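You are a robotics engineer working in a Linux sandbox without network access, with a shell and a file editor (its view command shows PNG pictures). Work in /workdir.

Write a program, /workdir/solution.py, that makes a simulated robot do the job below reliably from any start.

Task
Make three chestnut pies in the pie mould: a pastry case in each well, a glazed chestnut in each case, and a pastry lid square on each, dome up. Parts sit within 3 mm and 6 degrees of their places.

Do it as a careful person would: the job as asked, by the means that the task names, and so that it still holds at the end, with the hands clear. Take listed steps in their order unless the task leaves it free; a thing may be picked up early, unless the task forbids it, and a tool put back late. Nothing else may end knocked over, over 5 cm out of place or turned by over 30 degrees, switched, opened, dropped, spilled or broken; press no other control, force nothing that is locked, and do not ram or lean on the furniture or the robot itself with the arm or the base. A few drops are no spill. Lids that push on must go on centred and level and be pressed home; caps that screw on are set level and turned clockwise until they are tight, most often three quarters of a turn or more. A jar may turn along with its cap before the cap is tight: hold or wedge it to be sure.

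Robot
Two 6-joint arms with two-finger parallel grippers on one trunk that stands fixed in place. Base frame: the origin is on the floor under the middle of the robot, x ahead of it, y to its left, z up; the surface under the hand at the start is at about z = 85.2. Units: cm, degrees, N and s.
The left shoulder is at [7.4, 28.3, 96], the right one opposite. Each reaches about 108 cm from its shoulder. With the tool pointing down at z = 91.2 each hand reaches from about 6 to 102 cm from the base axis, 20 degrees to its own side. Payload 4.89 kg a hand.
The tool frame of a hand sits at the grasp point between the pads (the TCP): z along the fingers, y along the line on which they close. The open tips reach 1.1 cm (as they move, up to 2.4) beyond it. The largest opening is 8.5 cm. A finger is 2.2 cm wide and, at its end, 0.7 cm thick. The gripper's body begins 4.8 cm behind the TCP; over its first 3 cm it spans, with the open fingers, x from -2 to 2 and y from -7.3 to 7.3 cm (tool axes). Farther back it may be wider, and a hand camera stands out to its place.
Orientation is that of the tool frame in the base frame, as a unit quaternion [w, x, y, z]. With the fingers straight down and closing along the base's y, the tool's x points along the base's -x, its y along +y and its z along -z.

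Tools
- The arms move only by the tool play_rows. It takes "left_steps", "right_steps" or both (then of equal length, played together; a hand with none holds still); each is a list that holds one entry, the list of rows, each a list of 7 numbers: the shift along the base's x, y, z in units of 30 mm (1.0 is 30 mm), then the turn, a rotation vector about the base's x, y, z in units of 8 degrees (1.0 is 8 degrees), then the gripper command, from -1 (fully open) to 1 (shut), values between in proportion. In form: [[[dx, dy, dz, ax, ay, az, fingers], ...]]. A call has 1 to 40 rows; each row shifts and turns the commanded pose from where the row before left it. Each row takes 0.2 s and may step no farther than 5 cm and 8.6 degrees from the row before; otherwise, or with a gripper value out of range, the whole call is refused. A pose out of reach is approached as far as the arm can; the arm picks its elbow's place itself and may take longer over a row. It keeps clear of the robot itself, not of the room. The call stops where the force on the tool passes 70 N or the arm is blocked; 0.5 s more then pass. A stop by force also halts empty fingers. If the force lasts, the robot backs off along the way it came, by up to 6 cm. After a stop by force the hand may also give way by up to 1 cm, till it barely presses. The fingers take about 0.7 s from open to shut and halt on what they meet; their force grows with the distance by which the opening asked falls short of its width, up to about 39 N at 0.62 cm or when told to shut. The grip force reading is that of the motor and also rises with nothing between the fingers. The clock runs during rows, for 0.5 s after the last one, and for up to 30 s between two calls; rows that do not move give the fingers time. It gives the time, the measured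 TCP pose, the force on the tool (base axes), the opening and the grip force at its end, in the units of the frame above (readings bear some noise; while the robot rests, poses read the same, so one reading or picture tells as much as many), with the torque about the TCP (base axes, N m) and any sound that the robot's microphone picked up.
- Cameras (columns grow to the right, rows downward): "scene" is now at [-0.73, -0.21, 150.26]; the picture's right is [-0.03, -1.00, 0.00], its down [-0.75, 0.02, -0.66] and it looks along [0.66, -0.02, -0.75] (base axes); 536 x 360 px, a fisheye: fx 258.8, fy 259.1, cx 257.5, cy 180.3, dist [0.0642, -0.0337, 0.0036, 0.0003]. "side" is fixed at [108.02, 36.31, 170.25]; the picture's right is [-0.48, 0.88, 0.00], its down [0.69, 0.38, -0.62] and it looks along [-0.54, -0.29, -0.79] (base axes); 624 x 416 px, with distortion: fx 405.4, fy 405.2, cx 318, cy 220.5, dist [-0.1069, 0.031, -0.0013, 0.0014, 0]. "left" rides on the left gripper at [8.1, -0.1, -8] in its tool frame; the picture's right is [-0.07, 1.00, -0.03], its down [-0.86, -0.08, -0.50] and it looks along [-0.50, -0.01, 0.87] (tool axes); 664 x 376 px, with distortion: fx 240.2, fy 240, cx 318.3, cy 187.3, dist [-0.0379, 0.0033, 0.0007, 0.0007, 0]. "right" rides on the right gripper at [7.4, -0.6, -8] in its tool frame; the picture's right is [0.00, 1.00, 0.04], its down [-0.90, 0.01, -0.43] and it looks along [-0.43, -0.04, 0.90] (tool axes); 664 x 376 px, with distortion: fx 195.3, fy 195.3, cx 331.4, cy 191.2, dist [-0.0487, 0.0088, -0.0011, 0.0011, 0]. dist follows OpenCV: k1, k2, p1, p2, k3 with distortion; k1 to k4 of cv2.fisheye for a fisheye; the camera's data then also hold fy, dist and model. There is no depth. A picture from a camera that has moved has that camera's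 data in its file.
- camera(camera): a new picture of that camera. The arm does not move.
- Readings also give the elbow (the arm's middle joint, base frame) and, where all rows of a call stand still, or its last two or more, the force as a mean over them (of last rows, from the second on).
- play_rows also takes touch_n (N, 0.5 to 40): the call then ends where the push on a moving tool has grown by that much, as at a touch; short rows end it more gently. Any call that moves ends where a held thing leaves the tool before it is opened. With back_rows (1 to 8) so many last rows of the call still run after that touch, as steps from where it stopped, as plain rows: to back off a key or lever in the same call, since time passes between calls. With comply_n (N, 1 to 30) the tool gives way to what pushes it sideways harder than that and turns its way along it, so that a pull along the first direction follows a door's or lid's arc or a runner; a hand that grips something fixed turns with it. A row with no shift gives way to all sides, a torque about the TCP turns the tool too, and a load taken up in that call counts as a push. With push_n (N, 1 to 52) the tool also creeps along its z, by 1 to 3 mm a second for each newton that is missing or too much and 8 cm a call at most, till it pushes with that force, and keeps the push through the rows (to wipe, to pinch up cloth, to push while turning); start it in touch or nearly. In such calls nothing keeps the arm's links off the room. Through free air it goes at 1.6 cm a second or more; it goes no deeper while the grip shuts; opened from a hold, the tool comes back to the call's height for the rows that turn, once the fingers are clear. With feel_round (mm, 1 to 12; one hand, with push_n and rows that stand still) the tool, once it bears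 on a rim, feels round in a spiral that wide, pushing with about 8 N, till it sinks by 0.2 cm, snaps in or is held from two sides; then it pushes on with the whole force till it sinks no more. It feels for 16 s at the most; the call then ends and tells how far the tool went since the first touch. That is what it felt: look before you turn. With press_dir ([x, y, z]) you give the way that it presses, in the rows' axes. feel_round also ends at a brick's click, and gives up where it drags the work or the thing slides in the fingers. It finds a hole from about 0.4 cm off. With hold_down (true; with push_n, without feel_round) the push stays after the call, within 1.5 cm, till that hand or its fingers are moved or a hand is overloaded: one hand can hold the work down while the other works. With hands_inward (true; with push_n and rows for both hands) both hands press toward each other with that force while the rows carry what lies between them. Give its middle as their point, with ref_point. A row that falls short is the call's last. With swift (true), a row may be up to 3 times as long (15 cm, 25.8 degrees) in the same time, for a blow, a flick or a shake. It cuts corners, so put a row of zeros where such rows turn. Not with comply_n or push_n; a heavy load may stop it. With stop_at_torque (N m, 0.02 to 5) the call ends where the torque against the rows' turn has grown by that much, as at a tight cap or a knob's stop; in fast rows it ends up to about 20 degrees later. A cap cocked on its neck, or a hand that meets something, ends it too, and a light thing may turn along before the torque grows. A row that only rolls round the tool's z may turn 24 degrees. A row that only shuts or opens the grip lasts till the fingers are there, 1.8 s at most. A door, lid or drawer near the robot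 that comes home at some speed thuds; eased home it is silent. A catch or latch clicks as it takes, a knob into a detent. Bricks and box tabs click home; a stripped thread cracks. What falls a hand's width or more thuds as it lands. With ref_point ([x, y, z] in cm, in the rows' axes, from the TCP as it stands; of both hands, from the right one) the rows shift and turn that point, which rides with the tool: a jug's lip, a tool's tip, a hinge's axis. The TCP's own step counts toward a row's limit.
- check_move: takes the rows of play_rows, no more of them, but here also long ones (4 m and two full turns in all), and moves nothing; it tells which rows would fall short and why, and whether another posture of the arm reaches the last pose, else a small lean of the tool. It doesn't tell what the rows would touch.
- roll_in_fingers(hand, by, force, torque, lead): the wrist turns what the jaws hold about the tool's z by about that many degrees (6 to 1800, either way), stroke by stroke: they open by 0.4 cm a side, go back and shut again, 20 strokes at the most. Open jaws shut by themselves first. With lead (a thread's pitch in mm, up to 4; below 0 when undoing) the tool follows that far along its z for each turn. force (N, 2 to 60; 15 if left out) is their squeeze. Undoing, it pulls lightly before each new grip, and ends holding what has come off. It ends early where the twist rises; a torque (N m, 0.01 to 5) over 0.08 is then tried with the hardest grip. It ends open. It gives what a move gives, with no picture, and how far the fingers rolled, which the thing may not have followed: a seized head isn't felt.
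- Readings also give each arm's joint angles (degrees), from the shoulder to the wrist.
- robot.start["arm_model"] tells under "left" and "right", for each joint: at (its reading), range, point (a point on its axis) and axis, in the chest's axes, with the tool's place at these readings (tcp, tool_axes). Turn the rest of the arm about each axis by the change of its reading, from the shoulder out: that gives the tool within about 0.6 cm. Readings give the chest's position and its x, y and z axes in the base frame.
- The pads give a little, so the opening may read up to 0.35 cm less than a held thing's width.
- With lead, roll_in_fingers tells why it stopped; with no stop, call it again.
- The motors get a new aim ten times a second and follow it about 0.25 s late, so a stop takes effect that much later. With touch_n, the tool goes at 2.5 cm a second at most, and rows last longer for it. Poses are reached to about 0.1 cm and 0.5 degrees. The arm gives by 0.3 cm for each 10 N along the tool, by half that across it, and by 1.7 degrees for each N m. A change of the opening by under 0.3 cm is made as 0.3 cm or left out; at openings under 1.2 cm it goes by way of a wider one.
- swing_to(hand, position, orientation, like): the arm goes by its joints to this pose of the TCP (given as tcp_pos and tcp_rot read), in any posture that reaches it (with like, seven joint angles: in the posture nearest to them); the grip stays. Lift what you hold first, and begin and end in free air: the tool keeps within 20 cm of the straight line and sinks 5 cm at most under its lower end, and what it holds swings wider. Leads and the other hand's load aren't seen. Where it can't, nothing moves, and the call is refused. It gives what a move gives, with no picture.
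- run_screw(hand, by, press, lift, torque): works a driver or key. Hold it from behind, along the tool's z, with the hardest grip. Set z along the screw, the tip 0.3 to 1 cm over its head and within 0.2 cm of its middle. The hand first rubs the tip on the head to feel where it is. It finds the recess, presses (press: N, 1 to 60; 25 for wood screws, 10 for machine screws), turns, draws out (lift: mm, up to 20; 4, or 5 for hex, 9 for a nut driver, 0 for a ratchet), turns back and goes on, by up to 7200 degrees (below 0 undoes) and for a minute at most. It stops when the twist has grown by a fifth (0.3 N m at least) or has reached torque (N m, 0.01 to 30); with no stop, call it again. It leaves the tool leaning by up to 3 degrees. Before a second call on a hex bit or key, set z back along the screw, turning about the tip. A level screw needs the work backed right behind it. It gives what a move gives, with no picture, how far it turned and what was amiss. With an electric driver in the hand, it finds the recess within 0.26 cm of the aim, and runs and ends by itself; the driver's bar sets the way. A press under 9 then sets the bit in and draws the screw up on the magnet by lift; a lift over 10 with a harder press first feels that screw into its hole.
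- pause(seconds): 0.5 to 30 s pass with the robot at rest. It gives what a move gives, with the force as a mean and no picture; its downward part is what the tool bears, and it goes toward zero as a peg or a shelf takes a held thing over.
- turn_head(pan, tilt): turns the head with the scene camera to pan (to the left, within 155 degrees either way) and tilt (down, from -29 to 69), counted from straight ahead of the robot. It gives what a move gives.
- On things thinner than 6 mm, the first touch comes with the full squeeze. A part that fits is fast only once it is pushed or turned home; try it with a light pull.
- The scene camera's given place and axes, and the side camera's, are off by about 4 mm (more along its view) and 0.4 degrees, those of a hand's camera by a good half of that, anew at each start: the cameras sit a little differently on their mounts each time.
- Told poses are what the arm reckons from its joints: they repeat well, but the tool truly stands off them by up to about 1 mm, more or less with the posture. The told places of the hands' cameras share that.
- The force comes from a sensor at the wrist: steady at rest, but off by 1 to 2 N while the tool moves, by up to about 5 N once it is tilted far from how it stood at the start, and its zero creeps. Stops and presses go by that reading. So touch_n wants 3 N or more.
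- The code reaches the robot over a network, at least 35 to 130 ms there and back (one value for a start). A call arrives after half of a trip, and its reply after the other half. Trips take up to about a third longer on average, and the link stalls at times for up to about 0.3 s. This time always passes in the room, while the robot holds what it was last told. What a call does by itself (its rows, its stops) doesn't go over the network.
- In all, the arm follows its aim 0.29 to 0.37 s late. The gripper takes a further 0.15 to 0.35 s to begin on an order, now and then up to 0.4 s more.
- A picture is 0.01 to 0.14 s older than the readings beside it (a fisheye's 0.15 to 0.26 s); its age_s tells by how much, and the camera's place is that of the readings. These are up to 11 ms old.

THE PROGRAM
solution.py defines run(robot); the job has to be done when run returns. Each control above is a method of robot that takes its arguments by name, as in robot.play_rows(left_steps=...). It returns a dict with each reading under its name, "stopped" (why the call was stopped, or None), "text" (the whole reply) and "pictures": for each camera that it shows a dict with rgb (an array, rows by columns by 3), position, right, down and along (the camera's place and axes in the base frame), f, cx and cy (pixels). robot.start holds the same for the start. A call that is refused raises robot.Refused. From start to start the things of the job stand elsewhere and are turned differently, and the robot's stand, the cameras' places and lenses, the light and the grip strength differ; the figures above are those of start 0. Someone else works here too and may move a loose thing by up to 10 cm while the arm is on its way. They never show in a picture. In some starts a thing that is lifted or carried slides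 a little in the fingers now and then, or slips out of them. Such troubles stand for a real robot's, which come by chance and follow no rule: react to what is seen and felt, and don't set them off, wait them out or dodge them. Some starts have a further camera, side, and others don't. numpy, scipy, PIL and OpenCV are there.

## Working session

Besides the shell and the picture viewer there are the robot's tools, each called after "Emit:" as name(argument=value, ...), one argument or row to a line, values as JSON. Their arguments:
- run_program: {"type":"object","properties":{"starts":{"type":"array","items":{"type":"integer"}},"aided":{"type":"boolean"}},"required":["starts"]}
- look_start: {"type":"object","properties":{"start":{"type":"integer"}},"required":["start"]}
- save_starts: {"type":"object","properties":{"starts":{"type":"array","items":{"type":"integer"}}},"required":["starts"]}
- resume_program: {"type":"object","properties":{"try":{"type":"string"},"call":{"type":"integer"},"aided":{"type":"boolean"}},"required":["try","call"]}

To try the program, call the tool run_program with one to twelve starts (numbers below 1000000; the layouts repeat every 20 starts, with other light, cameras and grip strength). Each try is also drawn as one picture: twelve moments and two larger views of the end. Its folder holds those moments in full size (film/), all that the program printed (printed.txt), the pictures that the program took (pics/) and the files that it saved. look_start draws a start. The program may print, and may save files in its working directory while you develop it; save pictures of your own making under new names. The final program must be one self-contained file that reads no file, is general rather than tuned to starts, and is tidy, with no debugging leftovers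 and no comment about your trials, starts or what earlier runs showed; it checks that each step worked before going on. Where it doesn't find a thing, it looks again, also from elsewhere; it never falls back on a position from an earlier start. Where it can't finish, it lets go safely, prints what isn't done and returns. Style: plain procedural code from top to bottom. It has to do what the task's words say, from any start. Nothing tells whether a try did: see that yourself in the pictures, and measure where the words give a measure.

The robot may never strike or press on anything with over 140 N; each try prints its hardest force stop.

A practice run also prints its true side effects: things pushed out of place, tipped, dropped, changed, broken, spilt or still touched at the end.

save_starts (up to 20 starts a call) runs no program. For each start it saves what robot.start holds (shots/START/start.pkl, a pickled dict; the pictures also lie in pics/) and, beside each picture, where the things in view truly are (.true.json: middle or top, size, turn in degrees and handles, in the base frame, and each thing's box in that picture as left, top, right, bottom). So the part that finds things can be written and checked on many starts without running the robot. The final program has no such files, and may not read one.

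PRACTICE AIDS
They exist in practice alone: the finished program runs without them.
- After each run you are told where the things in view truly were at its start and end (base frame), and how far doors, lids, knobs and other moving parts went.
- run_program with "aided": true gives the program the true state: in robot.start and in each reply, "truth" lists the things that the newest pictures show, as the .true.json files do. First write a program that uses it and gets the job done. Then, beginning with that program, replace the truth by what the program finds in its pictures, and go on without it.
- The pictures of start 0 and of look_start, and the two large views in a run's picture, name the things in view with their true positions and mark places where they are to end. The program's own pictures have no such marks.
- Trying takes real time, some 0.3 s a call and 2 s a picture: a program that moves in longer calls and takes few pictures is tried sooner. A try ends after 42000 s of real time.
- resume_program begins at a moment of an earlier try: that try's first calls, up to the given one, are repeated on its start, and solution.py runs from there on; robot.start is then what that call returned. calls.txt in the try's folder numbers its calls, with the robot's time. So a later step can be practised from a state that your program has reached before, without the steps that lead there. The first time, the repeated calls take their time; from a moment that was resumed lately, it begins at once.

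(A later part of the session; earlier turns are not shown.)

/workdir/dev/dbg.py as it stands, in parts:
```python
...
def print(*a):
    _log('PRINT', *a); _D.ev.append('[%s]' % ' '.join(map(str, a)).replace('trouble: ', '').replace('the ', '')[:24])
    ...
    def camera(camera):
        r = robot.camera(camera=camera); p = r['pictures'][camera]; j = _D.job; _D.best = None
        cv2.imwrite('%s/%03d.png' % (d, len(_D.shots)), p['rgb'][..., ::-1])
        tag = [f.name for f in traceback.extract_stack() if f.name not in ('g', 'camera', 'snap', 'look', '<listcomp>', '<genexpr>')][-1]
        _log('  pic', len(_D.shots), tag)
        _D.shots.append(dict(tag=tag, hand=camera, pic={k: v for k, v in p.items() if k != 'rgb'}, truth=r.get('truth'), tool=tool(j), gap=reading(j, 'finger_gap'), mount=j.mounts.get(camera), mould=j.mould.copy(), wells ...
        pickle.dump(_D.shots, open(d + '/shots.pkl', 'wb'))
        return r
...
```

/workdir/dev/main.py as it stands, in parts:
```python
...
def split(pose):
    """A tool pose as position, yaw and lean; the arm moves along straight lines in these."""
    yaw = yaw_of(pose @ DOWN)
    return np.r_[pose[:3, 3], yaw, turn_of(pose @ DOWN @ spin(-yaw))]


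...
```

View /workdir/runs/055_start913/film.png

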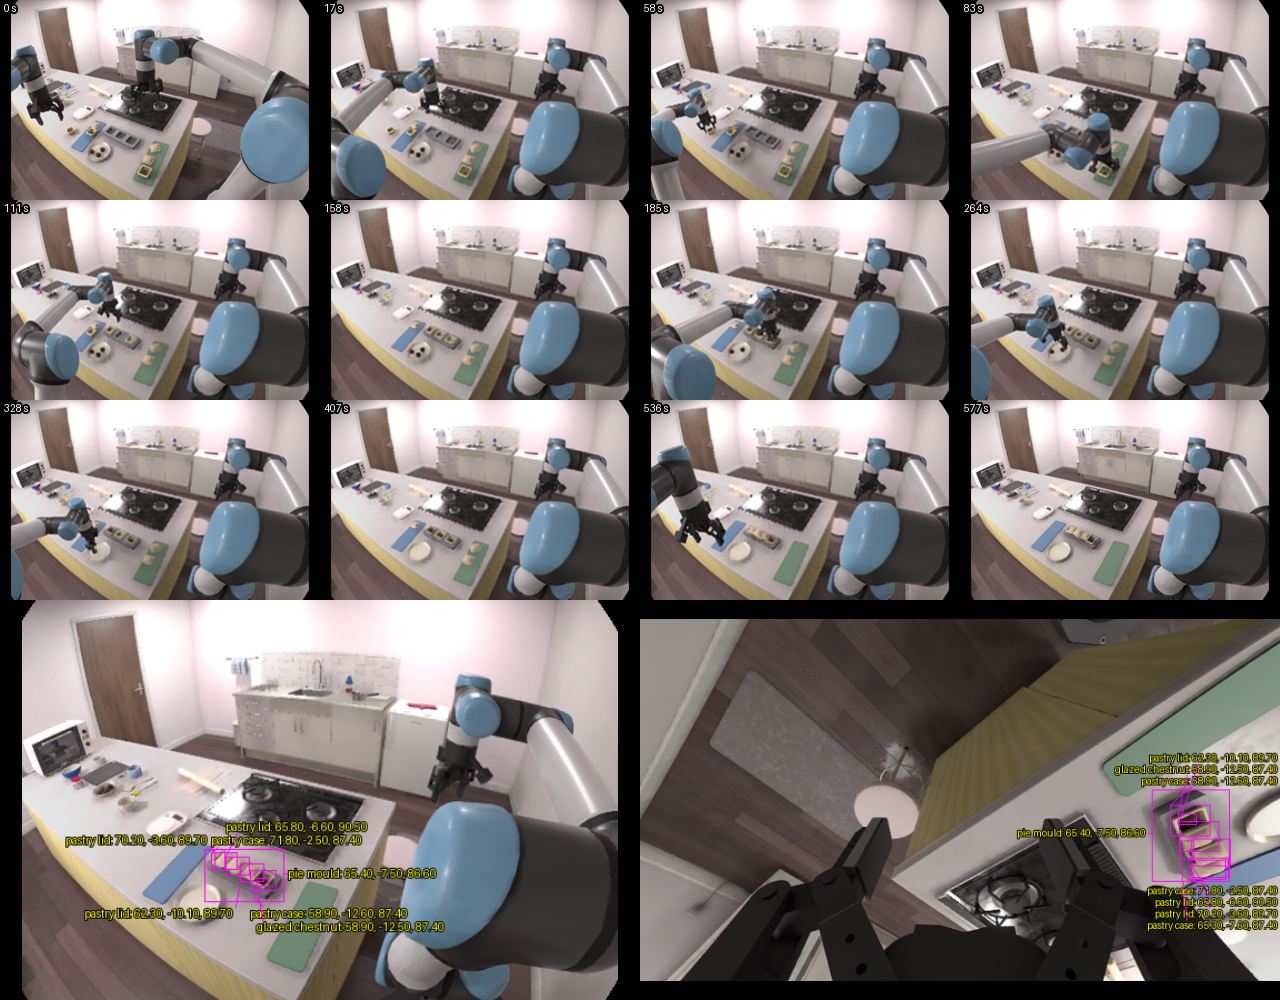

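```bash
cd /workdir && ls runs/055_start913/pics | grep png | tail -32 | tr '\n' ' '; cat dev/mk.sh dev/mkf.sh dev/mkres.sh; wc -l dev/res.py dev/faults.py dev/dbg.py dev/aid.py dev/vis.py; cat dev/res.py dev/faults.py
```

```text
267_left.png 269_left.png 271_left.png 273_left.png 277_scene.png 279_left.png 282_left.png 292_left.png 299_left.png 301_left.png 304_left.png 314_left.png 322_left.png 324_left.png 328_left.png 349_left.png 351_left.png 353_left.png 355_left.png 357_left.png 359_left.png 361_left.png 363_left.png 366_left.png 370_right.png 372_right.png 374_right.png 376_right.png 378_right.png 380_right.png 383_right.png 385_right.png cd /workdir; cat dev/main.py dev/dbg.py > solution.py; python -c "import ast;ast.parse(open('solution.py').read())"
cd /workdir; (cat dev/main.py dev/dbg.py dev/faults.py; echo "FAULTS = dict($1)") > solution.py; python -c "import ast;ast.parse(open('solution.py').read())"
cd /workdir; (cat dev/main.py dev/dbg.py dev/res.py $2; echo "RESUME = $1") > solution.py; python -c "import ast;ast.parse(open('solution.py').read())"
   21 dev/res.py
   23 dev/faults.py
   87 dev/dbg.py
  162 dev/aid.py
  250 dev/vis.py
  543 total


# ---- resuming
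import re
_use2, _fill2, _review2 = use, fill, review
def use(job, hand):
    if job.hand is None:
        name, kind, index, xy = RESUME; S = pickle.load(open('/workdir/data/%s/shots.pkl' % name, 'rb'))[:index + 1]; s = S[-1]
        job.mould, job.wells, job.mould_seen, job.slipped = s['mould'], s['wells'], True, kind
        if 'state' in s: vars(job).update(s['state'])
        else:
            for q in S:
                if q['tag'] == 'pick': job.mounts[q['hand']], job.counters[q['hand']] = q['mount'], q['mould'][2, 3]
            job.cleared = [frame([float(v) for v in m]) for m in re.findall(r'PICK  case way\(\w+ c\d+ <(\S+) (\S+) (\S+) y\S+ t0.0', open('/workdir/runs/%s/log.txt' % name).read())[:3]]
        _use2(job, s['hand']); _D.first = True
    elif not _D.first: _use2(job, hand)
def fill(job, kind, spots):
    if _D.first and kind != RESUME[1]: return
    if _D.first: spots = [spot_at(job, kind, frame((*RESUME[3], 0)), 2)]; _D.first = False
    _fill2(job, kind, spots)
def review(job, kind): return [] if _D.first else _review2(job, kind)


# ---- fault injection
_F = Record(rng=np.random.default_rng(int(os.getcwd().split('start')[-1]) + int(os.path.basename(os.getcwd())[:3])), left=None, kind=None, row=None)
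_move3, _place3 = move, place
def place(job, kind, way):
    _F.left = dict(FAULTS) if _F.left is None else _F.left
    _F.kind = kind if _F.left.get(kind, 0) and _F.rng.random() < .6 else None
    return _place3(job, kind, way)
def move(job, goal, pace=4, feel=False):
    if pace == 3 and _F.kind:
        kind, _F.kind, r = _F.kind, None, _F.rng; _F.left[kind] -= 1
        a, b = split(job.aim), split(goal); d = max(1, norm((a - b)[:2])); gap = job.gap
        if r.random() < FAULTS.get('tilted', .4) and d > 14:
            at = raised(join(b + (a - b) * r.uniform(10, d - 3) / d), 3) @ frame(turn=(0, r.uniform(45, 70), 0))
            at = min((frame(at[:3, 3]) @ spin(y) @ frame(-at[:3, 3]) @ at for y in range(0, 360, 30)), key=lambda p: effort(job.hand, p))
            _move3(job, raised(job.aim, 3)); _move3(job, at); grip(job, 8); _move3(job, levelled(at @ DOWN) @ DOWN); _D.ev.append('DROP')
        else:
            u = max(0, 1 - r.uniform(0, 9) / d); v = max(0, u - 9 / d); _move3(job, join(a + (b - a) * v))
            step = (b - a)[:3] * (u - v) / 4; rows = [[*map(float, step / 3), 0, 0, 0, 1 - 2 * (gap + 1.2 * (k > 0)) / OPEN] for k in range(4)]
            job.readings.update(job.robot.play_rows(**{job.hand + '_steps': [rows]})); job.aim = tool(job); grip(job, gap + 1.2); _D.ev.append('drop')
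        job.left_at = job.aim; job.gap = gap; _log('FAULT', _fmt(job.aim))
    return _move3(job, goal, pace, feel)
```

```bash
cd /workdir && cat dev/dbg.py dev/vis.py | head -200; nproc; cat dev/t58.py
```

```text
# ---- development wrappers
import os, pickle, functools, traceback
np.set_printoptions(precision=2, suppress=True, linewidth=170)
_D = Record(n=0, shots=[], job=None, log=open('log.txt', 'w'), ev=[], goal=None)
def _fmt(v):
    if isinstance(v, np.ndarray) and v.shape == (4, 4):
        T = v if v[2, 2] > 0 else v @ DOWN
        return '<%.2f %.2f %.2f y%.1f t%.1f>' % (*v[:3, 3], yaw_of(T), tilt_of(T))
    if isinstance(v, Record):
        if hasattr(v, 'outer'): return '%s o%.2f i%.2f s%.2f' % (_fmt(v.pose), v.outer, v.inner, v.seen)
        if hasattr(v, 'bite'): return 'lift(c%.0f %s q%d lean%d tilt%d bite%.1f)' % (v.cost, _fmt(v.take), v.yaw, v.lean, v.tilt, v.bite)
        if hasattr(v, 'cost'): return 'way(%s c%.0f %s q%d lean%.0f w%d)' % (v.hand, v.cost, _fmt(v.pose), v.yaw, tilt_of(v.hold @ DOWN), v.well)
        if hasattr(v, 'likeness'): return '(%.0f %.0f %.2f)' % (*v.pose[:2, 3], v.likeness)
        return ''
    if isinstance(v, np.ndarray) and v.ndim == 2: return 'B'
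    if isinstance(v, list): return '[' + ', '.join(_fmt(x) for x in v if not isinstance(x, tuple)) + ']'
    if isinstance(v, tuple): return ''
    if isinstance(v, float): return '%.2f' % v
    return str(v)
def _log(*a): _print('%.0f' % _D.job.readings['clock'], *a, file=_D.log, flush=True)
_print = print
def print(*a):
    _log('PRINT', *a); _D.ev.append('[%s]' % ' '.join(map(str, a)).replace('trouble: ', '').replace('the ', '')[:24])
_BIG = 'bring pick place nudge adjust draw_inward put_back calibrate follow_mould find_mould review survey set_upright'.split()
def _wrap(name):
    if name not in globals(): return
    f = globals()[name]
    def g(*a, **k):
        if name in _BIG: _log(name.upper(), *[_fmt(x) for x in a])
        if name in _BIG and name not in ('pick', 'place'): _D.ev.append({'bring': a[1][:2] if name == 'bring' else '', 'review': '/', 'nudge': 'N', 'adjust': 'A', 'follow_mould': 'F', 'draw_inward': 'D', 'calibrate': 'C', 'find_mould': 'M'}.get(name, {'put_back': '', 'survey': 'S', 'set_upright': 'U'}.get(name, name)))
        r = f(*a, **k); j = _D.job
        if name in ('spot_parts', 'spot_mould', 'spot_dish', 'pick', 'place', 'check'):
            if not (name == 'spot_parts' and not r): _log('  ', name, a[1] if name == 'spot_parts' else '', '->', _fmt(r if name != 'spot_parts' else [x for x in r if quality(x) > .9]))
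            if name in ('pick', 'place', 'check') and not r and _D.ev[-1] != 'D': _D.ev.append('!' + name)
        if name == 'in_hand': _log('   in_hand', _fmt(a[2].hold @ inv(r)), _fmt(_D.best)[-18:], reading(j, 'finger_gap'), reading(j, 'finger_force'))
        if name == 'plan_lift': _log('   plan_lift', _fmt(r)); _D.ev.append('(c%.0f l%d r%d)' % (r.cost, r.lean, r.tilt))
        if name == 'spot_stray': _log('   stray', _fmt(r))
        if name == 'survey':
            at = a[2] if r is None else r @ frame((0, 0, body_of(a[1])[:, 2].max() / 2))
            T = [t for s in _D.shots[-3:] for t in s['truth'] or [] if t['name'].endswith(a[1])]; t = min(T, key=lambda t: norm(t['centre'] - at[:3, 3]), default=None)
            text = '(%s%s)' % ('none' if r is None else 't%.0f' % tilt_of(r), '' if t is None else ' true t%d d%.1f' % (t['tilt'], norm(t['centre'] - at[:3, 3])))
            _log('   survey', at[:3, 3], text); _D.ev.append(text); _D.shots[-1]['survey'] = a[1:]
        if name == 'track_mould': _log('   track', r, _fmt(_D.last))
        if name == 'calibrate': _log('   calibrated', _fmt(j.mould), j.mounts[j.hand][:3, 3])
        if name == 'inspect': _log('   inspect', a[1:], _fmt(inv(seat(j, a[2])) @ r) if r is not None else None, _fmt(_D.last)[-37:], 'TRUE', _true(a[1], seat(j, a[2], a[1]), [_D.shots[-1]]))
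        if name == 'move': _D.goal = a[1]
        if name == 'grip': _log('   grip %.2f' % a[1], reading(j, 'finger_gap'), reading(j, 'finger_force'), reading(j, 'ft_force'), _fmt(tool(j)), 'err', (tool(j) - _D.goal)[:3, 3])
        if name == 'play' and r:
            _log('   STOP', r[:70], reading(j, 'ft_force'), _fmt(tool(j)), reading(j, 'finger_gap'), reading(j, 'finger_force'))
            if abs(np.array(a[1])).max() and _D.ev[-2:] != ['C', 'F']: _D.ev.append('slip' if 'left the tool' in r else 'touch')
        if name == 'fit':
            _D.last = r
            if _D.best is None or quality(r) > quality(_D.best): _D.best = r
        return r
    globals()[name] = g
def _true(kind, at, shots):
    for s in shots[::-1]:
        T = s['truth'] or []; M = [t for t in T if t['name'] == 'pie mould']
        P = [t for t in T if t['name'].endswith(kind) and norm(np.array(t['centre'][:2]) - at[:2, 3]) < 2.5]
        if M and P:
            yaw = M[0]['yaw'] + np.clip(wrap(yaw_of(at) - M[0]['yaw'], 180), -.5, .5); yaw = yaw_of(at) + wrap(yaw - yaw_of(at), 180)
            d = placed(inv(frame(M[0]['centre'], (0, 0, yaw))), P[0]['centre']); d[0] = wrap(d[0], 8.2); d[2] -= {'case': .75, 'chestnut': .75, 'lid': 3.1}[kind]
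            return np.r_[d, wrap(P[0]['yaw'] - yaw, 90), P[0]['tilt']]
for _n in _BIG + 'plan_lift spot_stray spot_parts spot_mould spot_dish check in_hand track_mould inspect grip play fit move'.split(): _wrap(_n)
_use, _run = use, run
def use(job, hand): _D.job = job; _use(job, hand)
def run(robot):
    d = '/workdir/data/' + os.path.basename(os.getcwd()); os.makedirs(d, exist_ok=True)
    def camera(camera):
        r = robot.camera(camera=camera); p = r['pictures'][camera]; j = _D.job; _D.best = None
        cv2.imwrite('%s/%03d.png' % (d, len(_D.shots)), p['rgb'][..., ::-1])
        tag = [f.name for f in traceback.extract_stack() if f.name not in ('g', 'camera', 'snap', 'look', '<listcomp>', '<genexpr>')][-1]
        _log('  pic', len(_D.shots), tag)
        _D.shots.append(dict(tag=tag, hand=camera, pic={k: v for k, v in p.items() if k != 'rgb'}, truth=r.get('truth'), tool=tool(j), gap=reading(j, 'finger_gap'), mount=j.mounts.get(camera), mould=j.mould.copy(), wells=[dict(w) for w in j.wells], clock=j.readings['clock'], state=dict(mounts=dict(j.mounts), counters=dict(j.counters), cleared=list(j.cleared))))
        pickle.dump(_D.shots, open(d + '/shots.pkl', 'wb'))
        return r
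    _run(Record(start=robot.start, Refused=robot.Refused, play_rows=robot.play_rows, pause=robot.pause, camera=camera))
    _print(' '.join(filter(None, _D.ev)).replace(' (', '(').replace('touch', 'T').replace(' !place', '')[:1000]); j = _D.job; camera('scene'); out = []; ok = True
    for k in PARTS:
        for w in range(3):
            t = _true(k, seat(j, w), _D.shots)
            out.append('--' if t is None else '%.2f' % norm(t[:3]) + ('/y%.0f' % t[3] if abs(t[3]) > 3 else '') + ('/t%d' % t[4] if t[4] else ''))
            ok &= t is not None and norm(t[:3]) < .3 and t[4] < 6 and (k == 'chestnut' or abs(t[3]) < 6)
        out.append('|')
    if _D.shots[-1]['truth']: _print('OK' if ok else 'BAD', *out, len(_D.shots), 'pics')
from types import SimpleNamespace as NS

import cv2
import numpy as np
from scipy.spatial.transform import Rotation

DOWN = np.diag([-1.0, 1, -1, 1])
inv, norm = np.linalg.inv, np.linalg.norm


def frame(shift=(0, 0, 0), turn=(0, 0, 0)):
    T = np.eye(4)
    T[:3, :3] = Rotation.from_rotvec(turn, degrees=True).as_matrix()
    T[:3, 3] = shift
    return T


def spin(yaw):
    return frame(turn=(0, 0, yaw))


def turn_of(T):
    return Rotation.from_matrix(T[:3, :3]).as_rotvec(degrees=True)


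def yaw_of(T):
    return np.degrees(np.arctan2(T[1, 0] - T[0, 1], T[0, 0] + T[1, 1]))


def tilt_of(T):
    return np.degrees(np.arccos(np.clip(T[2, 2], -1, 1)))


def wrap(angle, period=360):
    return (angle + period / 2) % period - period / 2


def placed(T, points):
    return np.asarray(points, float) @ T[:3, :3].T + T[:3, 3]


def ring(half_x, half_y, corner, z):
    angle = np.radians(np.arange(4)[:, None] * 90 + np.linspace(0, 90, 5))
    x = np.array([[1], [-1], [-1], [1]]) * (half_x - corner) + corner * np.cos(angle)
    y = np.array([[1], [1], [-1], [-1]]) * (half_y - corner) + corner * np.sin(angle)
    return np.c_[x.ravel(), y.ravel(), np.full(x.size, z)]


def loft(*levels):
    return np.vstack([ring(half, half, corner, z) for half, corner, z in levels])


def ovals(*slices):
    a = np.radians(np.arange(0, 360, 15))
    rise = np.sin(a) * np.where(a < np.pi, .87, .72)
    return np.vstack([np.c_[w * np.cos(a), np.full(a.size, y), np.maximum(0, .79 + w * rise)] for y, w in slices])


DARK, WARM, RED, CONTRAST = range(4)
PITCH, MOULD_TOP = 8.2, 2.2
RIM = (2.88, .96, 2.28), (2.89, .96, 2.79), (2.79, .86, 2.9)
MOUTH = ring(2.24, 2.24, .59, 2.9), DARK
SLIT = (.59, -.1, 1.8), (1.56, -.1, 1.61), (1.56, .1, 1.61), (.59, .1, 1.8)
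SHAPES = {
    'mould': [(ring(12.48, 4.29, .8, MOULD_TOP), CONTRAST)],
    'well': [(ring(2.7, 2.7, .78, MOULD_TOP), DARK)],
    'case': [(loft((2.08, .57, 0), *RIM), WARM), MOUTH],
    'seated': [(loft((2.64, .6, 1.8), *RIM), WARM), MOUTH],
    'lid': [(loft((2.81, 1, 0), (2.94, 1, .32), (2.9, .9, .62)), WARM)]
           + [(placed(spin(yaw), SLIT), DARK) for yaw in (45, 135, 225, 315)],
    'nut': [(ovals((-1.34, .59), (-1.23, 1.01), (-.92, 1.34), (-.5, 1.46), (.02, 1.41), (.58, 1.16), (1.07, .77), (1.38, .29)), RED)],
}


def moved(T, shape):
    return [(placed(T, points), tint) for points, tint in shape]


def project(shot, points):
    d = placed(inv(shot.eye), points)
    x, y = (d[..., i] / np.maximum(d[..., 2], 1e-3) for i in (0, 1))
    lens, k, r2 = shot.lens, shot.lens['dist'], x * x + y * y
    if lens.get('model') == 'fisheye':
        r = np.sqrt(r2) + 1e-9
        t = np.arctan(r)
        gain = t * np.polyval([*k[3::-1], 1], t * t) / r
        u, v = x * gain, y * gain
    else:
        r2 = np.minimum(r2, 6)
        gain = np.polyval([k[4], k[1], k[0], 1], r2)
        near = r2 < 6
        u = x * gain + near * (2 * k[2] * x * y + k[3] * (r2 + 2 * x * x))
        v = y * gain + near * (2 * k[3] * x * y + k[2] * (r2 + 2 * y * y))
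    return np.stack([lens['f'] * u + lens['cx'], lens['fy'] * v + lens['cy']], -1)


def sample(image, uv):
    return cv2.remap(image, uv.astype(np.float32), None, cv2.INTER_LINEAR)


def tip(gap):
    return np.sqrt(5.75 ** 2 - (gap / 2 - .55) ** 2) - 3.27


def hide(shot, points):
    uv = np.clip(project(shot, points), -3000, 3000)
    cv2.fillConvexPoly(shot.free, cv2.convexHull(uv.round().astype(np.int32)), 0)


def develop(picture, tool=None, gap=None, mount=np.eye(4)):
    eye = np.eye(4)
    eye[:3] = np.transpose([picture[k] for k in ('right', 'down', 'along', 'position')])
    rgb = np.asarray(picture['rgb'], np.float32)
2
import re,glob,numpy as np
np.set_printoptions(precision=2,suppress=True,linewidth=200)
A=[]
for f in sorted(glob.glob('/workdir/runs/04[2-6]*/log.txt')+glob.glob('/workdir/runs/053*/log.txt')):
    prev=n=None
    for l in open(f):
        m=re.search(r"inspect \('chestnut', (\d)\) <(\S+) (\S+) \S+ y(\S+) ",l)
        if 'NUDGE' in l: n=list(map(float,l.split()[-2:]))
        if m:
            cur=np.array([float(m[2]),float(m[3])])
            if n:
                a=np.radians(n[0]); u=np.array([np.cos(a),np.sin(a)])
                A.append([round((n[0]-yaw)/90)%4*90,n[1],(prev-cur)@u,abs((prev-cur)@[u[1],-u[0]]),np.hypot(*prev),np.hypot(*cur)])
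            prev,n,yaw=cur,None,float(m[4])
A=np.array(A)
for s in (0,90,180,270):
    for lo,hi in ((0,.2),(.2,.35),(.35,2)):
        B=A[(A[:,0]==s)&(A[:,1]>lo)&(A[:,1]<=hi)]
        if len(B): print(s,lo,len(B),'push,moved,side,before,after',B[:,1:].mean(0),B[:,1:].std(0))
```

```bash
cd /workdir && cat > dev/sheet.py <<'E'
import sys, cv2, numpy as np, glob
d=sys.argv[1]; out=sys.argv[2]; ims=[]
for n in sys.argv[3:]:
    f=glob.glob(f'{d}/{int(n):03d}*.png')[0]; im=cv2.resize(cv2.imread(f),(664,376)); cv2.putText(im,n,(5,20),0,.7,(0,0,255),2); ims.append(im)
while len(ims)%2: ims.append(ims[0]*0)
cv2.imwrite(out,np.vstack([np.hstack(ims[i:i+2]) for i in range(0,len(ims),2)]))
E
python3 dev/sheet.py runs/055_start913/pics v/s913a.png 292 299 314 322 349 351 353 355; python3 dev/sheet.py runs/055_start913/pics v/s913b.png 271 273 357 359 366 370
```

```text
(no output)
```

View /workdir/v/s913a.png

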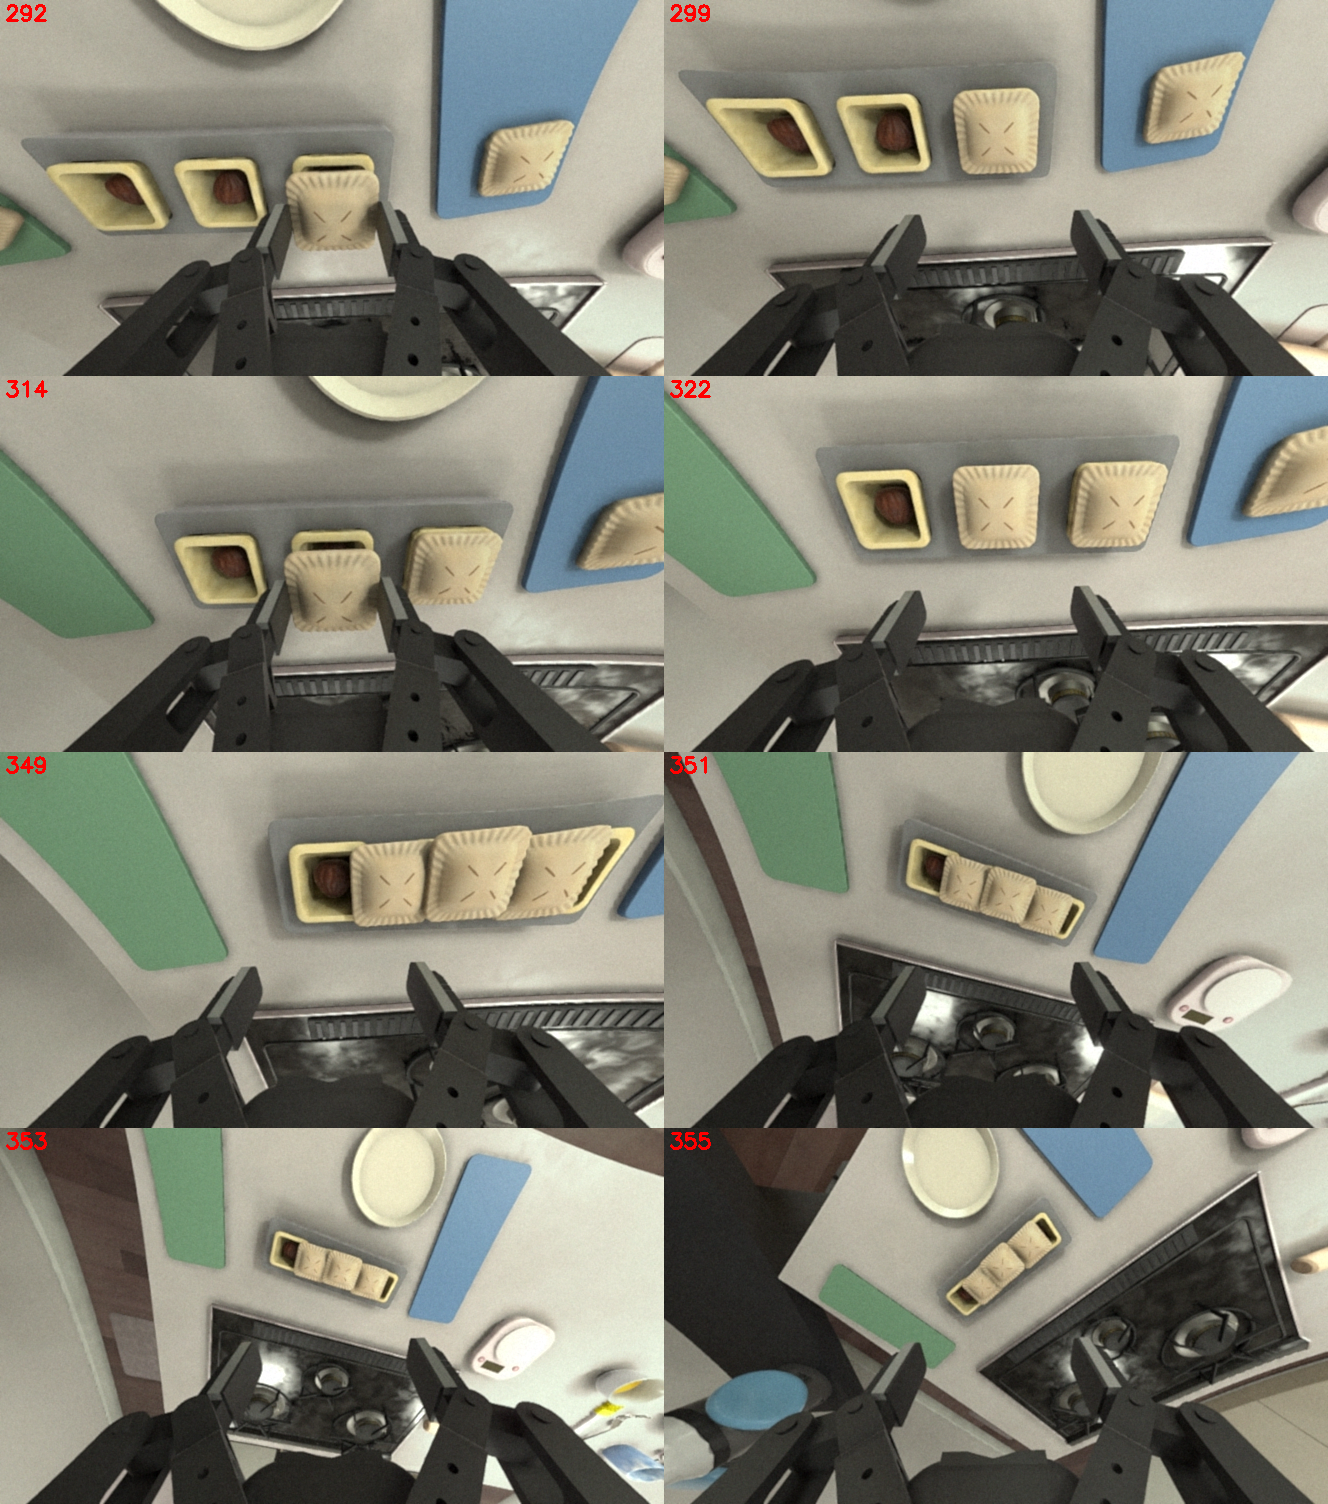

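```bash
cd /workdir && ls runs/055_start916/pics | grep png | tr '\n' ' '; echo; ls runs/055_start900/pics | grep png | tr '\n' ' '
cat > dev/sheet2.py <<'E'
import sys, cv2, numpy as np, glob
d=sys.argv[1]; out=sys.argv[2]; a,b=int(sys.argv[3]),int(sys.argv[4]); ims=[]
for f in sorted(glob.glob(f'{d}/*.png')):
    n=int(f.split('/')[-1][:3])
    if a<=n<=b:
        im=cv2.resize(cv2.imread(f),(664,376))[30:290,150:510].copy(); cv2.putText(im,str(n),(5,20),0,.7,(0,0,255),2); ims.append(im)
while len(ims)%5: ims.append(ims[0]*0)
cv2.imwrite(out,np.vstack([np.hstack(ims[i:i+5]) for i in range(0,len(ims),5)]))
E
python3 dev/sheet2.py runs/055_start916/pics v/s916a.png 260 999
```

```text
000_left.png 000_right.png 000_scene.png 000_side.png 006_scene.png 007_scene.png 010_left.png 012_left.png 015_left.png 017_left.png 026_left.png 030_left.png 041_left.png 051_left.png 054_left.png 057_left.png 081_left.png 084_left.png 086_left.png 089_left.png 092_left.png 103_left.png 113_left.png 115_left.png 118_left.png 121_left.png 143_left.png 145_left.png 147_left.png 149_left.png 152_left.png 154_left.png 175_left.png 177_left.png 180_left.png 190_left.png 199_left.png 201_left.png 203_left.png 205_left.png 209_scene.png 211_left.png 214_left.png 228_left.png 232_left.png 246_left.png 249_left.png 259_left.png 266_left.png 275_left.png 283_left.png 292_left.png 294_left.png 297_left.png 307_left.png 314_left.png 323_left.png 325_left.png 328_left.png 338_left.png 345_left.png 353_left.png 362_left.png 364_left.png 366_left.png 368_left.png 372_scene.png 374_left.png 377_left.png 386_left.png 394_left.png 396_left.png 399_left.png 402_left.png 405_left.png 415_left.png 422_left.png 424_left.png 427_left.png 436_left.png 445_left.png 460_left.png 462_left.png 464_left.png 466_left.png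 
000_left.png 000_right.png 000_scene.png 000_side.png 006_scene.png 007_scene.png 010_left.png 012_left.png 015_left.png 017_left.png 026_left.png 030_left.png 041_left.png 051_left.png 053_left.png 057_left.png 068_left.png 078_left.png 080_left.png 084_left.png 095_left.png 104_left.png 107_left.png 109_left.png 111_left.png 115_scene.png 117_left.png 120_left.png 131_left.png 139_left.png 148_left.png 157_left.png 159_left.png 163_left.png 178_left.png 181_left.png 191_left.png 199_left.png 208_left.png 210_left.png 213_left.png 227_left.png 230_left.png 240_left.png 248_left.png 256_left.png 266_left.png 268_left.png 270_left.png 272_left.png 275_scene.png 277_left.png 280_left.png 290_left.png 297_left.png 299_left.png 302_left.png 312_left.png 320_left.png 322_left.png 326_left.png 335_left.png 343_left.png 345_left.png 347_left.png 349_left.png 
```

View /workdir/v/s916a.png

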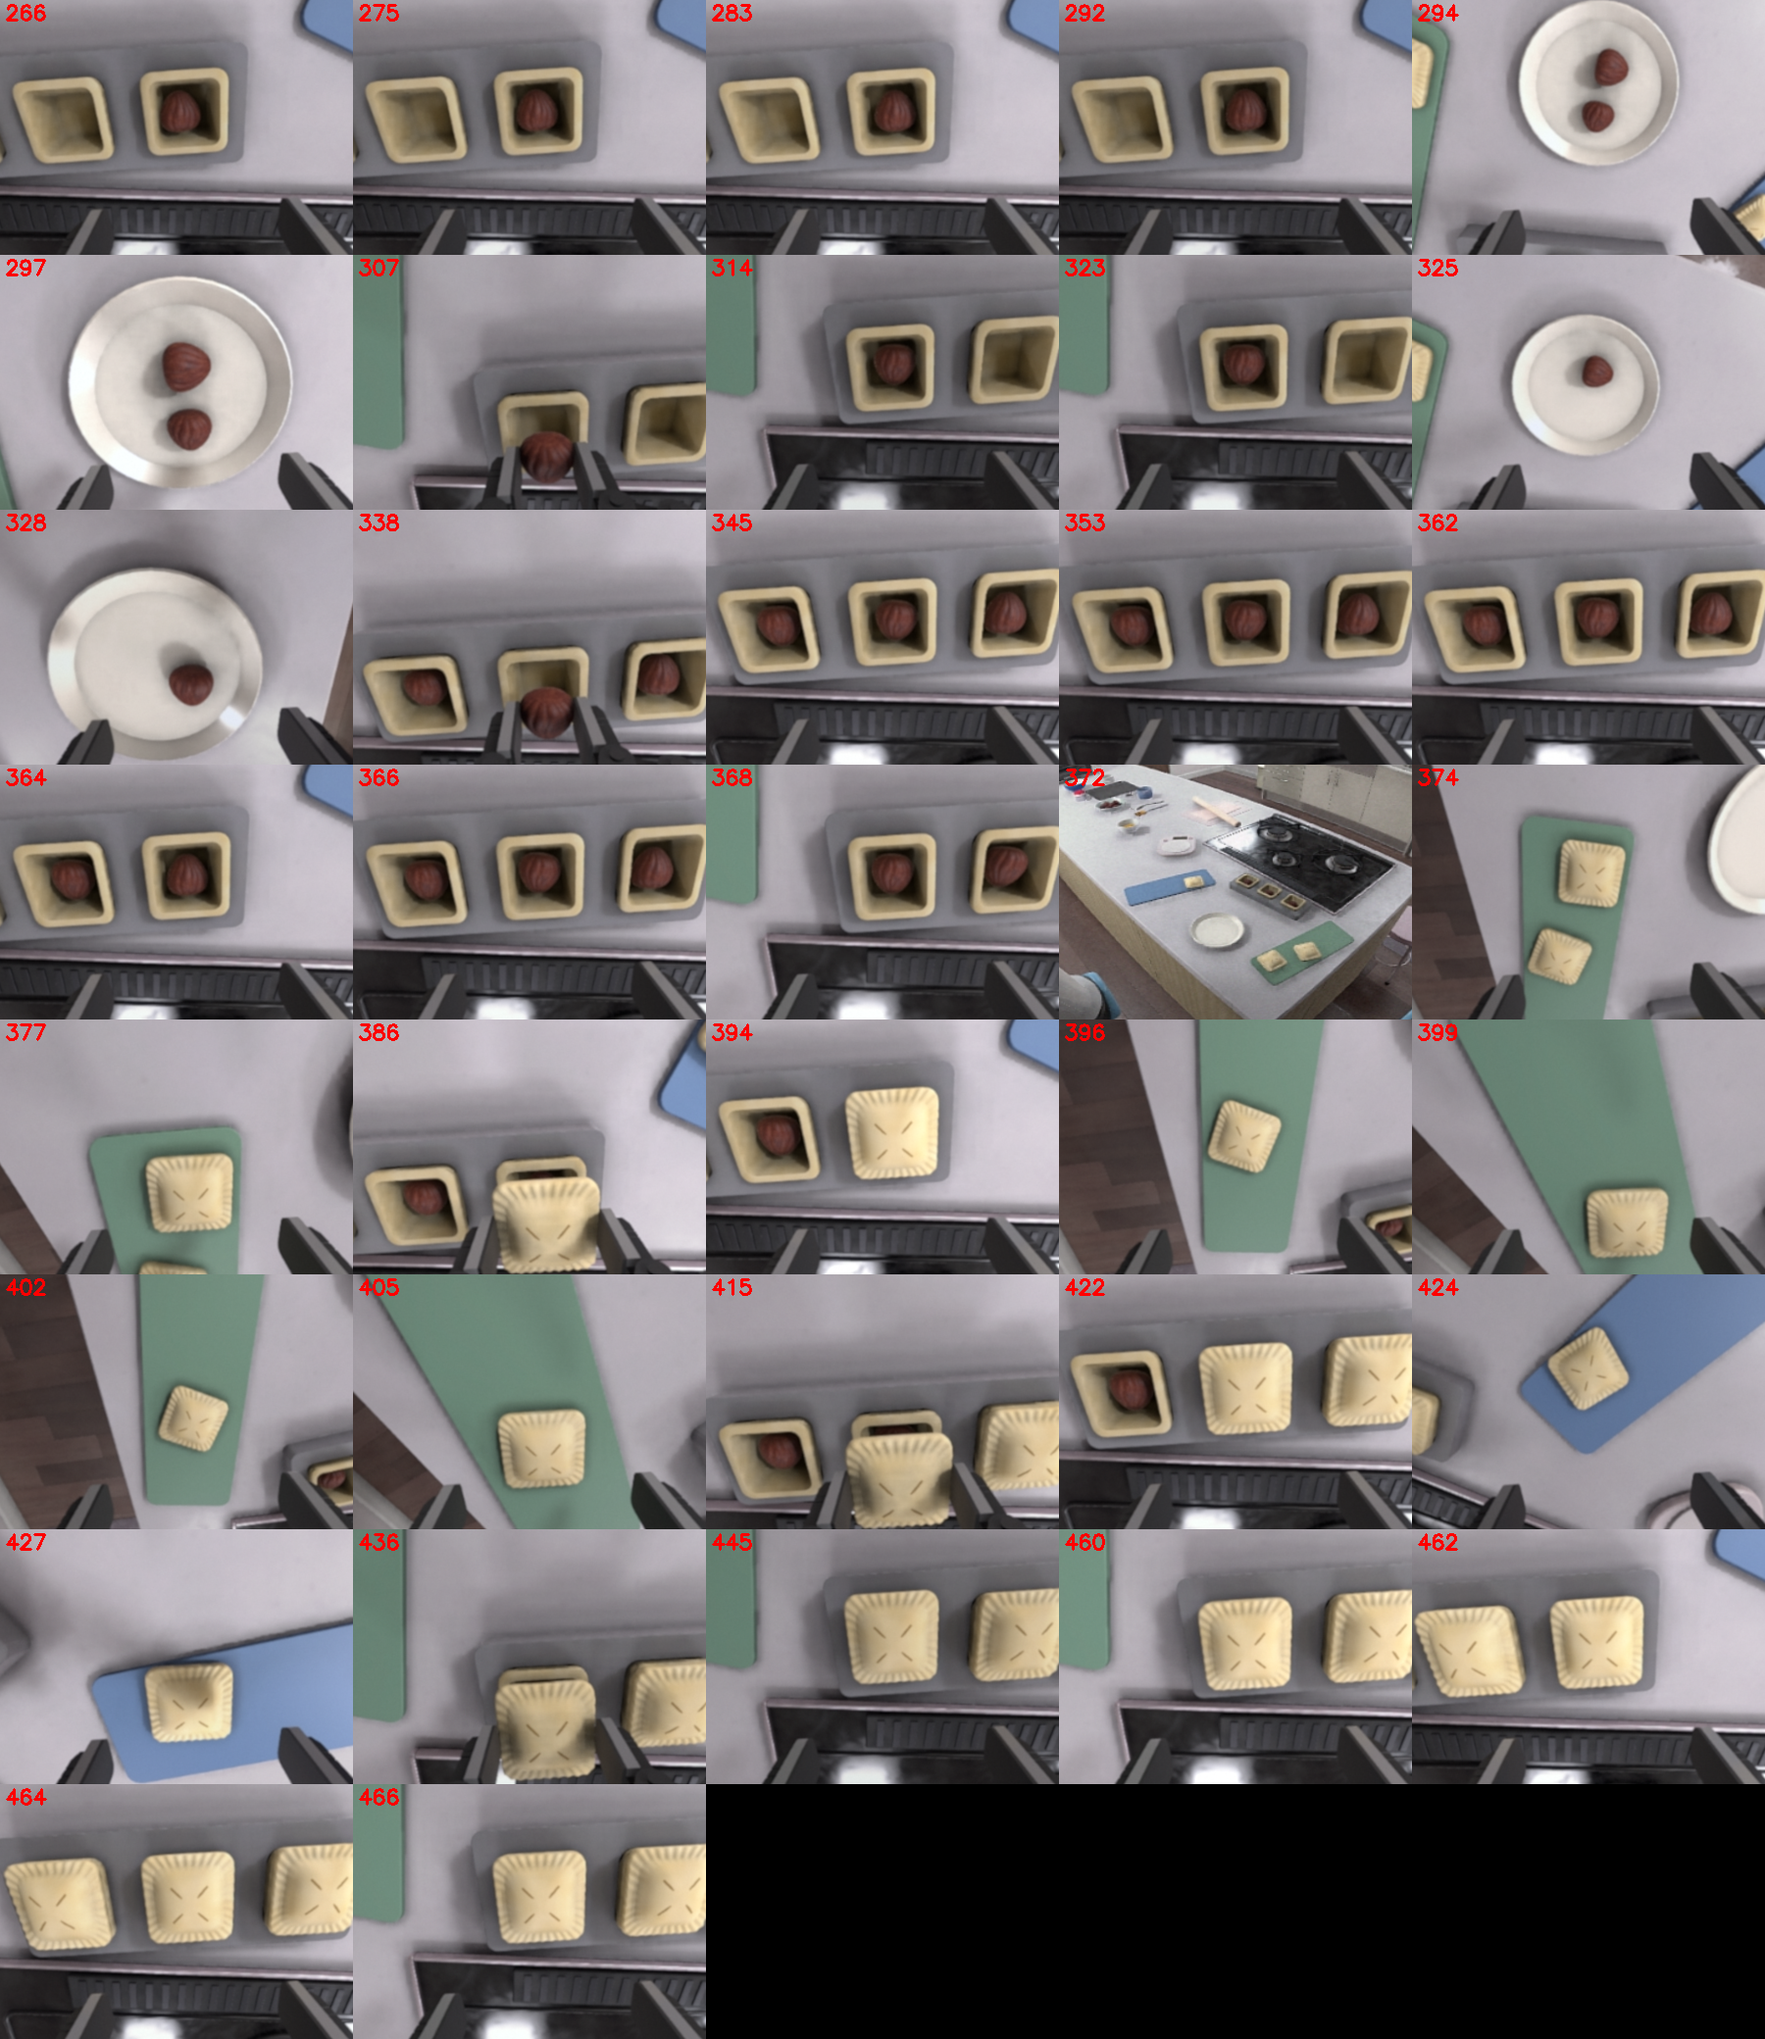

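```bash
cd /workdir && tail -n 48 runs/055_start916/calls.txt | tr '\n' ';'; echo; cat dev/e50.py; cat dev/e44.py | head -60
cat > dev/probe.py <<'E'
def run(robot):
    r = robot.camera(camera='left')
    for t in r['truth']:
        if t['name'].split()[-1] in ('mould', 'case', 'chestnut', 'lid'):
            print(t['name'], t['centre'], t['yaw'], t.get('tilt'))
    print(robot.start['text'][:700])
E
cp dev/probe.py solution.py
```

```text
374 626.5 s play_rows;375 627.6 s play_rows;376 627.7 s camera;377 630.8 s play_rows;378 630.9 s camera;379 632.9 s play_rows;380 634.0 s play_rows;381 634.1 s camera;382 635.5 s play_rows;383 636.5 s play_rows;384 638.2 s play_rows;385 641.2 s play_rows;386 642.5 s play_rows;387 643.4 s play_rows;388 645.4 s play_rows;389 649.5 s play_rows;390 649.6 s camera;391 651.7 s play_rows;392 654.9 s play_rows;393 655.9 s play_rows;394 657.2 s play_rows;395 658.1 s play_rows;396 659.6 s play_rows;397 661.5 s play_rows;398 661.5 s camera;399 663.5 s play_rows;400 664.4 s play_rows;401 665.4 s play_rows;402 666.3 s play_rows;403 667.4 s play_rows;404 670.4 s play_rows;405 671.7 s play_rows;406 672.6 s play_rows;407 674.2 s play_rows;408 675.1 s play_rows;409 676.4 s play_rows;410 677.4 s play_rows;411 678.9 s play_rows;412 680.0 s play_rows;413 680.1 s camera;414 682.4 s play_rows;415 682.5 s camera;416 684.1 s play_rows;417 684.2 s camera;418 685.9 s play_rows;419 686.0 s camera;420 687.6 s play_rows;421 694.2 s play_rows;


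def run(robot):
    job = Record(robot=robot, readings=dict(robot.start), hand='left', gap=5.25, left_at=None)
    job.aim = base = tool(job); log = open('log.txt', 'w'); res = {}; rng = np.random.default_rng(1)
    def state():
        return {t['name'][-3:]: np.r_[t['centre'], t['yaw']] for t in robot.camera(camera='left')['truth'] if abs(t['centre'][0] - 52.3) < 2.5 and abs(t['centre'][1] - 23.2) < 2.5}
    for rep in range(70):
        for dz, steps in product((-.03, .12, .27), ((6.6,), (5.6, 5.95, 6.6))):
            z = dz + rng.uniform(-.06, .06)
            move(job, raised(job.aim, .5), pace=.4); a = state(); f0 = reading(job, 'ft_force')[2]
            goal = frame(np.r_[(a['ase'] - a['lid'])[:2], 0]) @ raised(job.aim, (base - job.aim)[2, 3] + z)
            goal[:3, :3] = base[:3, :3]
            move(job, goal, pace=.12, feel=True); f = reading(job, 'ft_force')[2]; g0 = reading(job, 'finger_gap'), reading(job, 'finger_force')
            for g in steps[:-1]:
                job.gap = g; play(job, np.zeros((1, 6)))
            grip(job, steps[-1]); b = state()
            d = {k: np.round(b[k] - a[k], 1) for k in a if k in b}
            text = ','.join('%s%.0f/%.0f' % (k[0], 10 * norm(v[:2]), v[3]) for k, v in d.items() if norm(v[:2]) > .15 or abs(v[3]) > 1)
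            print(dz, len(steps), '%.2f' % (tool(job) - base)[2, 3], round(f - f0, 1), g0, a['lid'][2], text, file=log, flush=True)
            res.setdefault((dz, len(steps)), []).append(text)
            move(job, frame(np.r_[(b['lid'][:2] + (.05, .01) - job.aim[:2, 3]), (base - job.aim)[2, 3] + .03]) @ job.aim, pace=.2); grip(job, 5.25)
    for k, v in res.items(): print(k, *filter(None, v))
    raise SystemExit('probe only')


# ---- experiment
import os
def scale_fit(sh,shape,T):
    s=np.ones(2)
    for w in (.6,.4,.3,.2,.16,.12,.12):
        A=[];b=[]
        for body,tint in moved(T@np.diag([*s,1,1]),shape):
            e=edges(sh,body,tint,w); q=placed(inv(T),e.points); sl=e.slope@T[:3,:3]
            J=np.c_[sl[:,:2],np.radians(np.cross(q,sl)[:,2]),sl[:,:2]*q[:,:2]]; W=np.sqrt(e.weight)
            A.append(J*W[:,None]); b.append(e.miss*W)
        d=np.linalg.lstsq(np.vstack(A),np.concatenate(b),rcond=None)[0]
        T=T@frame((*d[:2],0),(0,0,d[2])); s*=1+d[3:]
    return s,T
def run(robot):
    log=open('log.txt','w'); rng=np.random.default_rng(1)
    job = Record(robot=robot, readings=dict(robot.start), hand=None, parked=True, gap=OPEN, aim=None,
                 taken_at=None, left_at=None, slipped=None, failed_grips=[], cleared=[],
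                 mounts={hand: np.eye(4) for hand in SIDE}, counters={},
                 mould=frame((60, 10, COUNTER_GUESS)), mould_seen=False, wells=[{}, {}, {}])
    use(job,'right'); use(job,'left'); park(job)
    T=robot.camera(camera='scene')['truth']; P=lambda t: frame([*t['centre'][:2],t['foot_top_z'][0]],(0,0,t['yaw']))
    job.mould=P([t for t in T if t['name']=='pie mould'][0])
    # a case is put on the counter's bare spot no more; drop chestnuts in the dish's middle
    D=P([t for t in robot.start['truth'] if 'dish' in t['name']][0]); part=PARTS['chestnut']; use(job,'left'); job.counters['left']=job.mould[2,3]
    def nuts():
        return [t for t in robot.camera(camera='left')['truth'] if t['name']=='glazed chestnut' and apart(P(t),D)<7]
    for w in (0,2):
        look(job,D,20); t=min(nuts(),key=lambda t:apart(P(t),D)); way=plan(job,'left','chestnut',P(t),[w]); hand=P(t)@spin(way.yaw)@way.hold
        travel(job,raised(hand,3),3.6)
        if apart(P(t),D)>3: draw_inward(job,P(t),D); look(job,D,20); t=min(nuts(),key=lambda t:apart(P(t),D)); hand=P(t)@spin(way.yaw)@way.hold; travel(job,raised(hand,3),3.6)
        move(job,hand,pace=1); grip(job,2.65); travel(job,raised(seat(job,w),2)@way.hold); grip(job,3.6)
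    look(job,D,20); t=nuts()[0]; travel(job,raised(P(t),7)@spin(-t['yaw'])@DOWN,3.6); draw_inward(job,P(t),D); look(job,D,20); t=nuts()[0]
    for c in range(75):
        if t['tilt']>5: break
        h,g=[(1.35,3.15),(1.7,3.25),(2.05,3.3),(2.05,3.6),(2.6,3.6)][c%5]
        hand=easiest(job,[P(t)@spin(q) for q in (90,270)],part.grip,part.shut)@frame((rng.normal(0,.08),0,0),(0,0,rng.normal(0,4)))
        job.gap=3.6; move(job,raised(hand,2.5)); move(job,hand,pace=1); grip(job,2.65); r0=reading(job,'finger_gap'),reading(job,'finger_force')
        to=frame([*D[:2,3],hand[2,3]+h])@DOWN; move(job,raised(hand,h),pace=1); move(job,to,pace=1); grip(job,g); move(job,raised(to,3))
        t=nuts()[0]; print('R',h,g,*r0,*(P(t)-D)[:2,3].round(1),t['yaw'],t['tilt'],file=log,flush=True)
```

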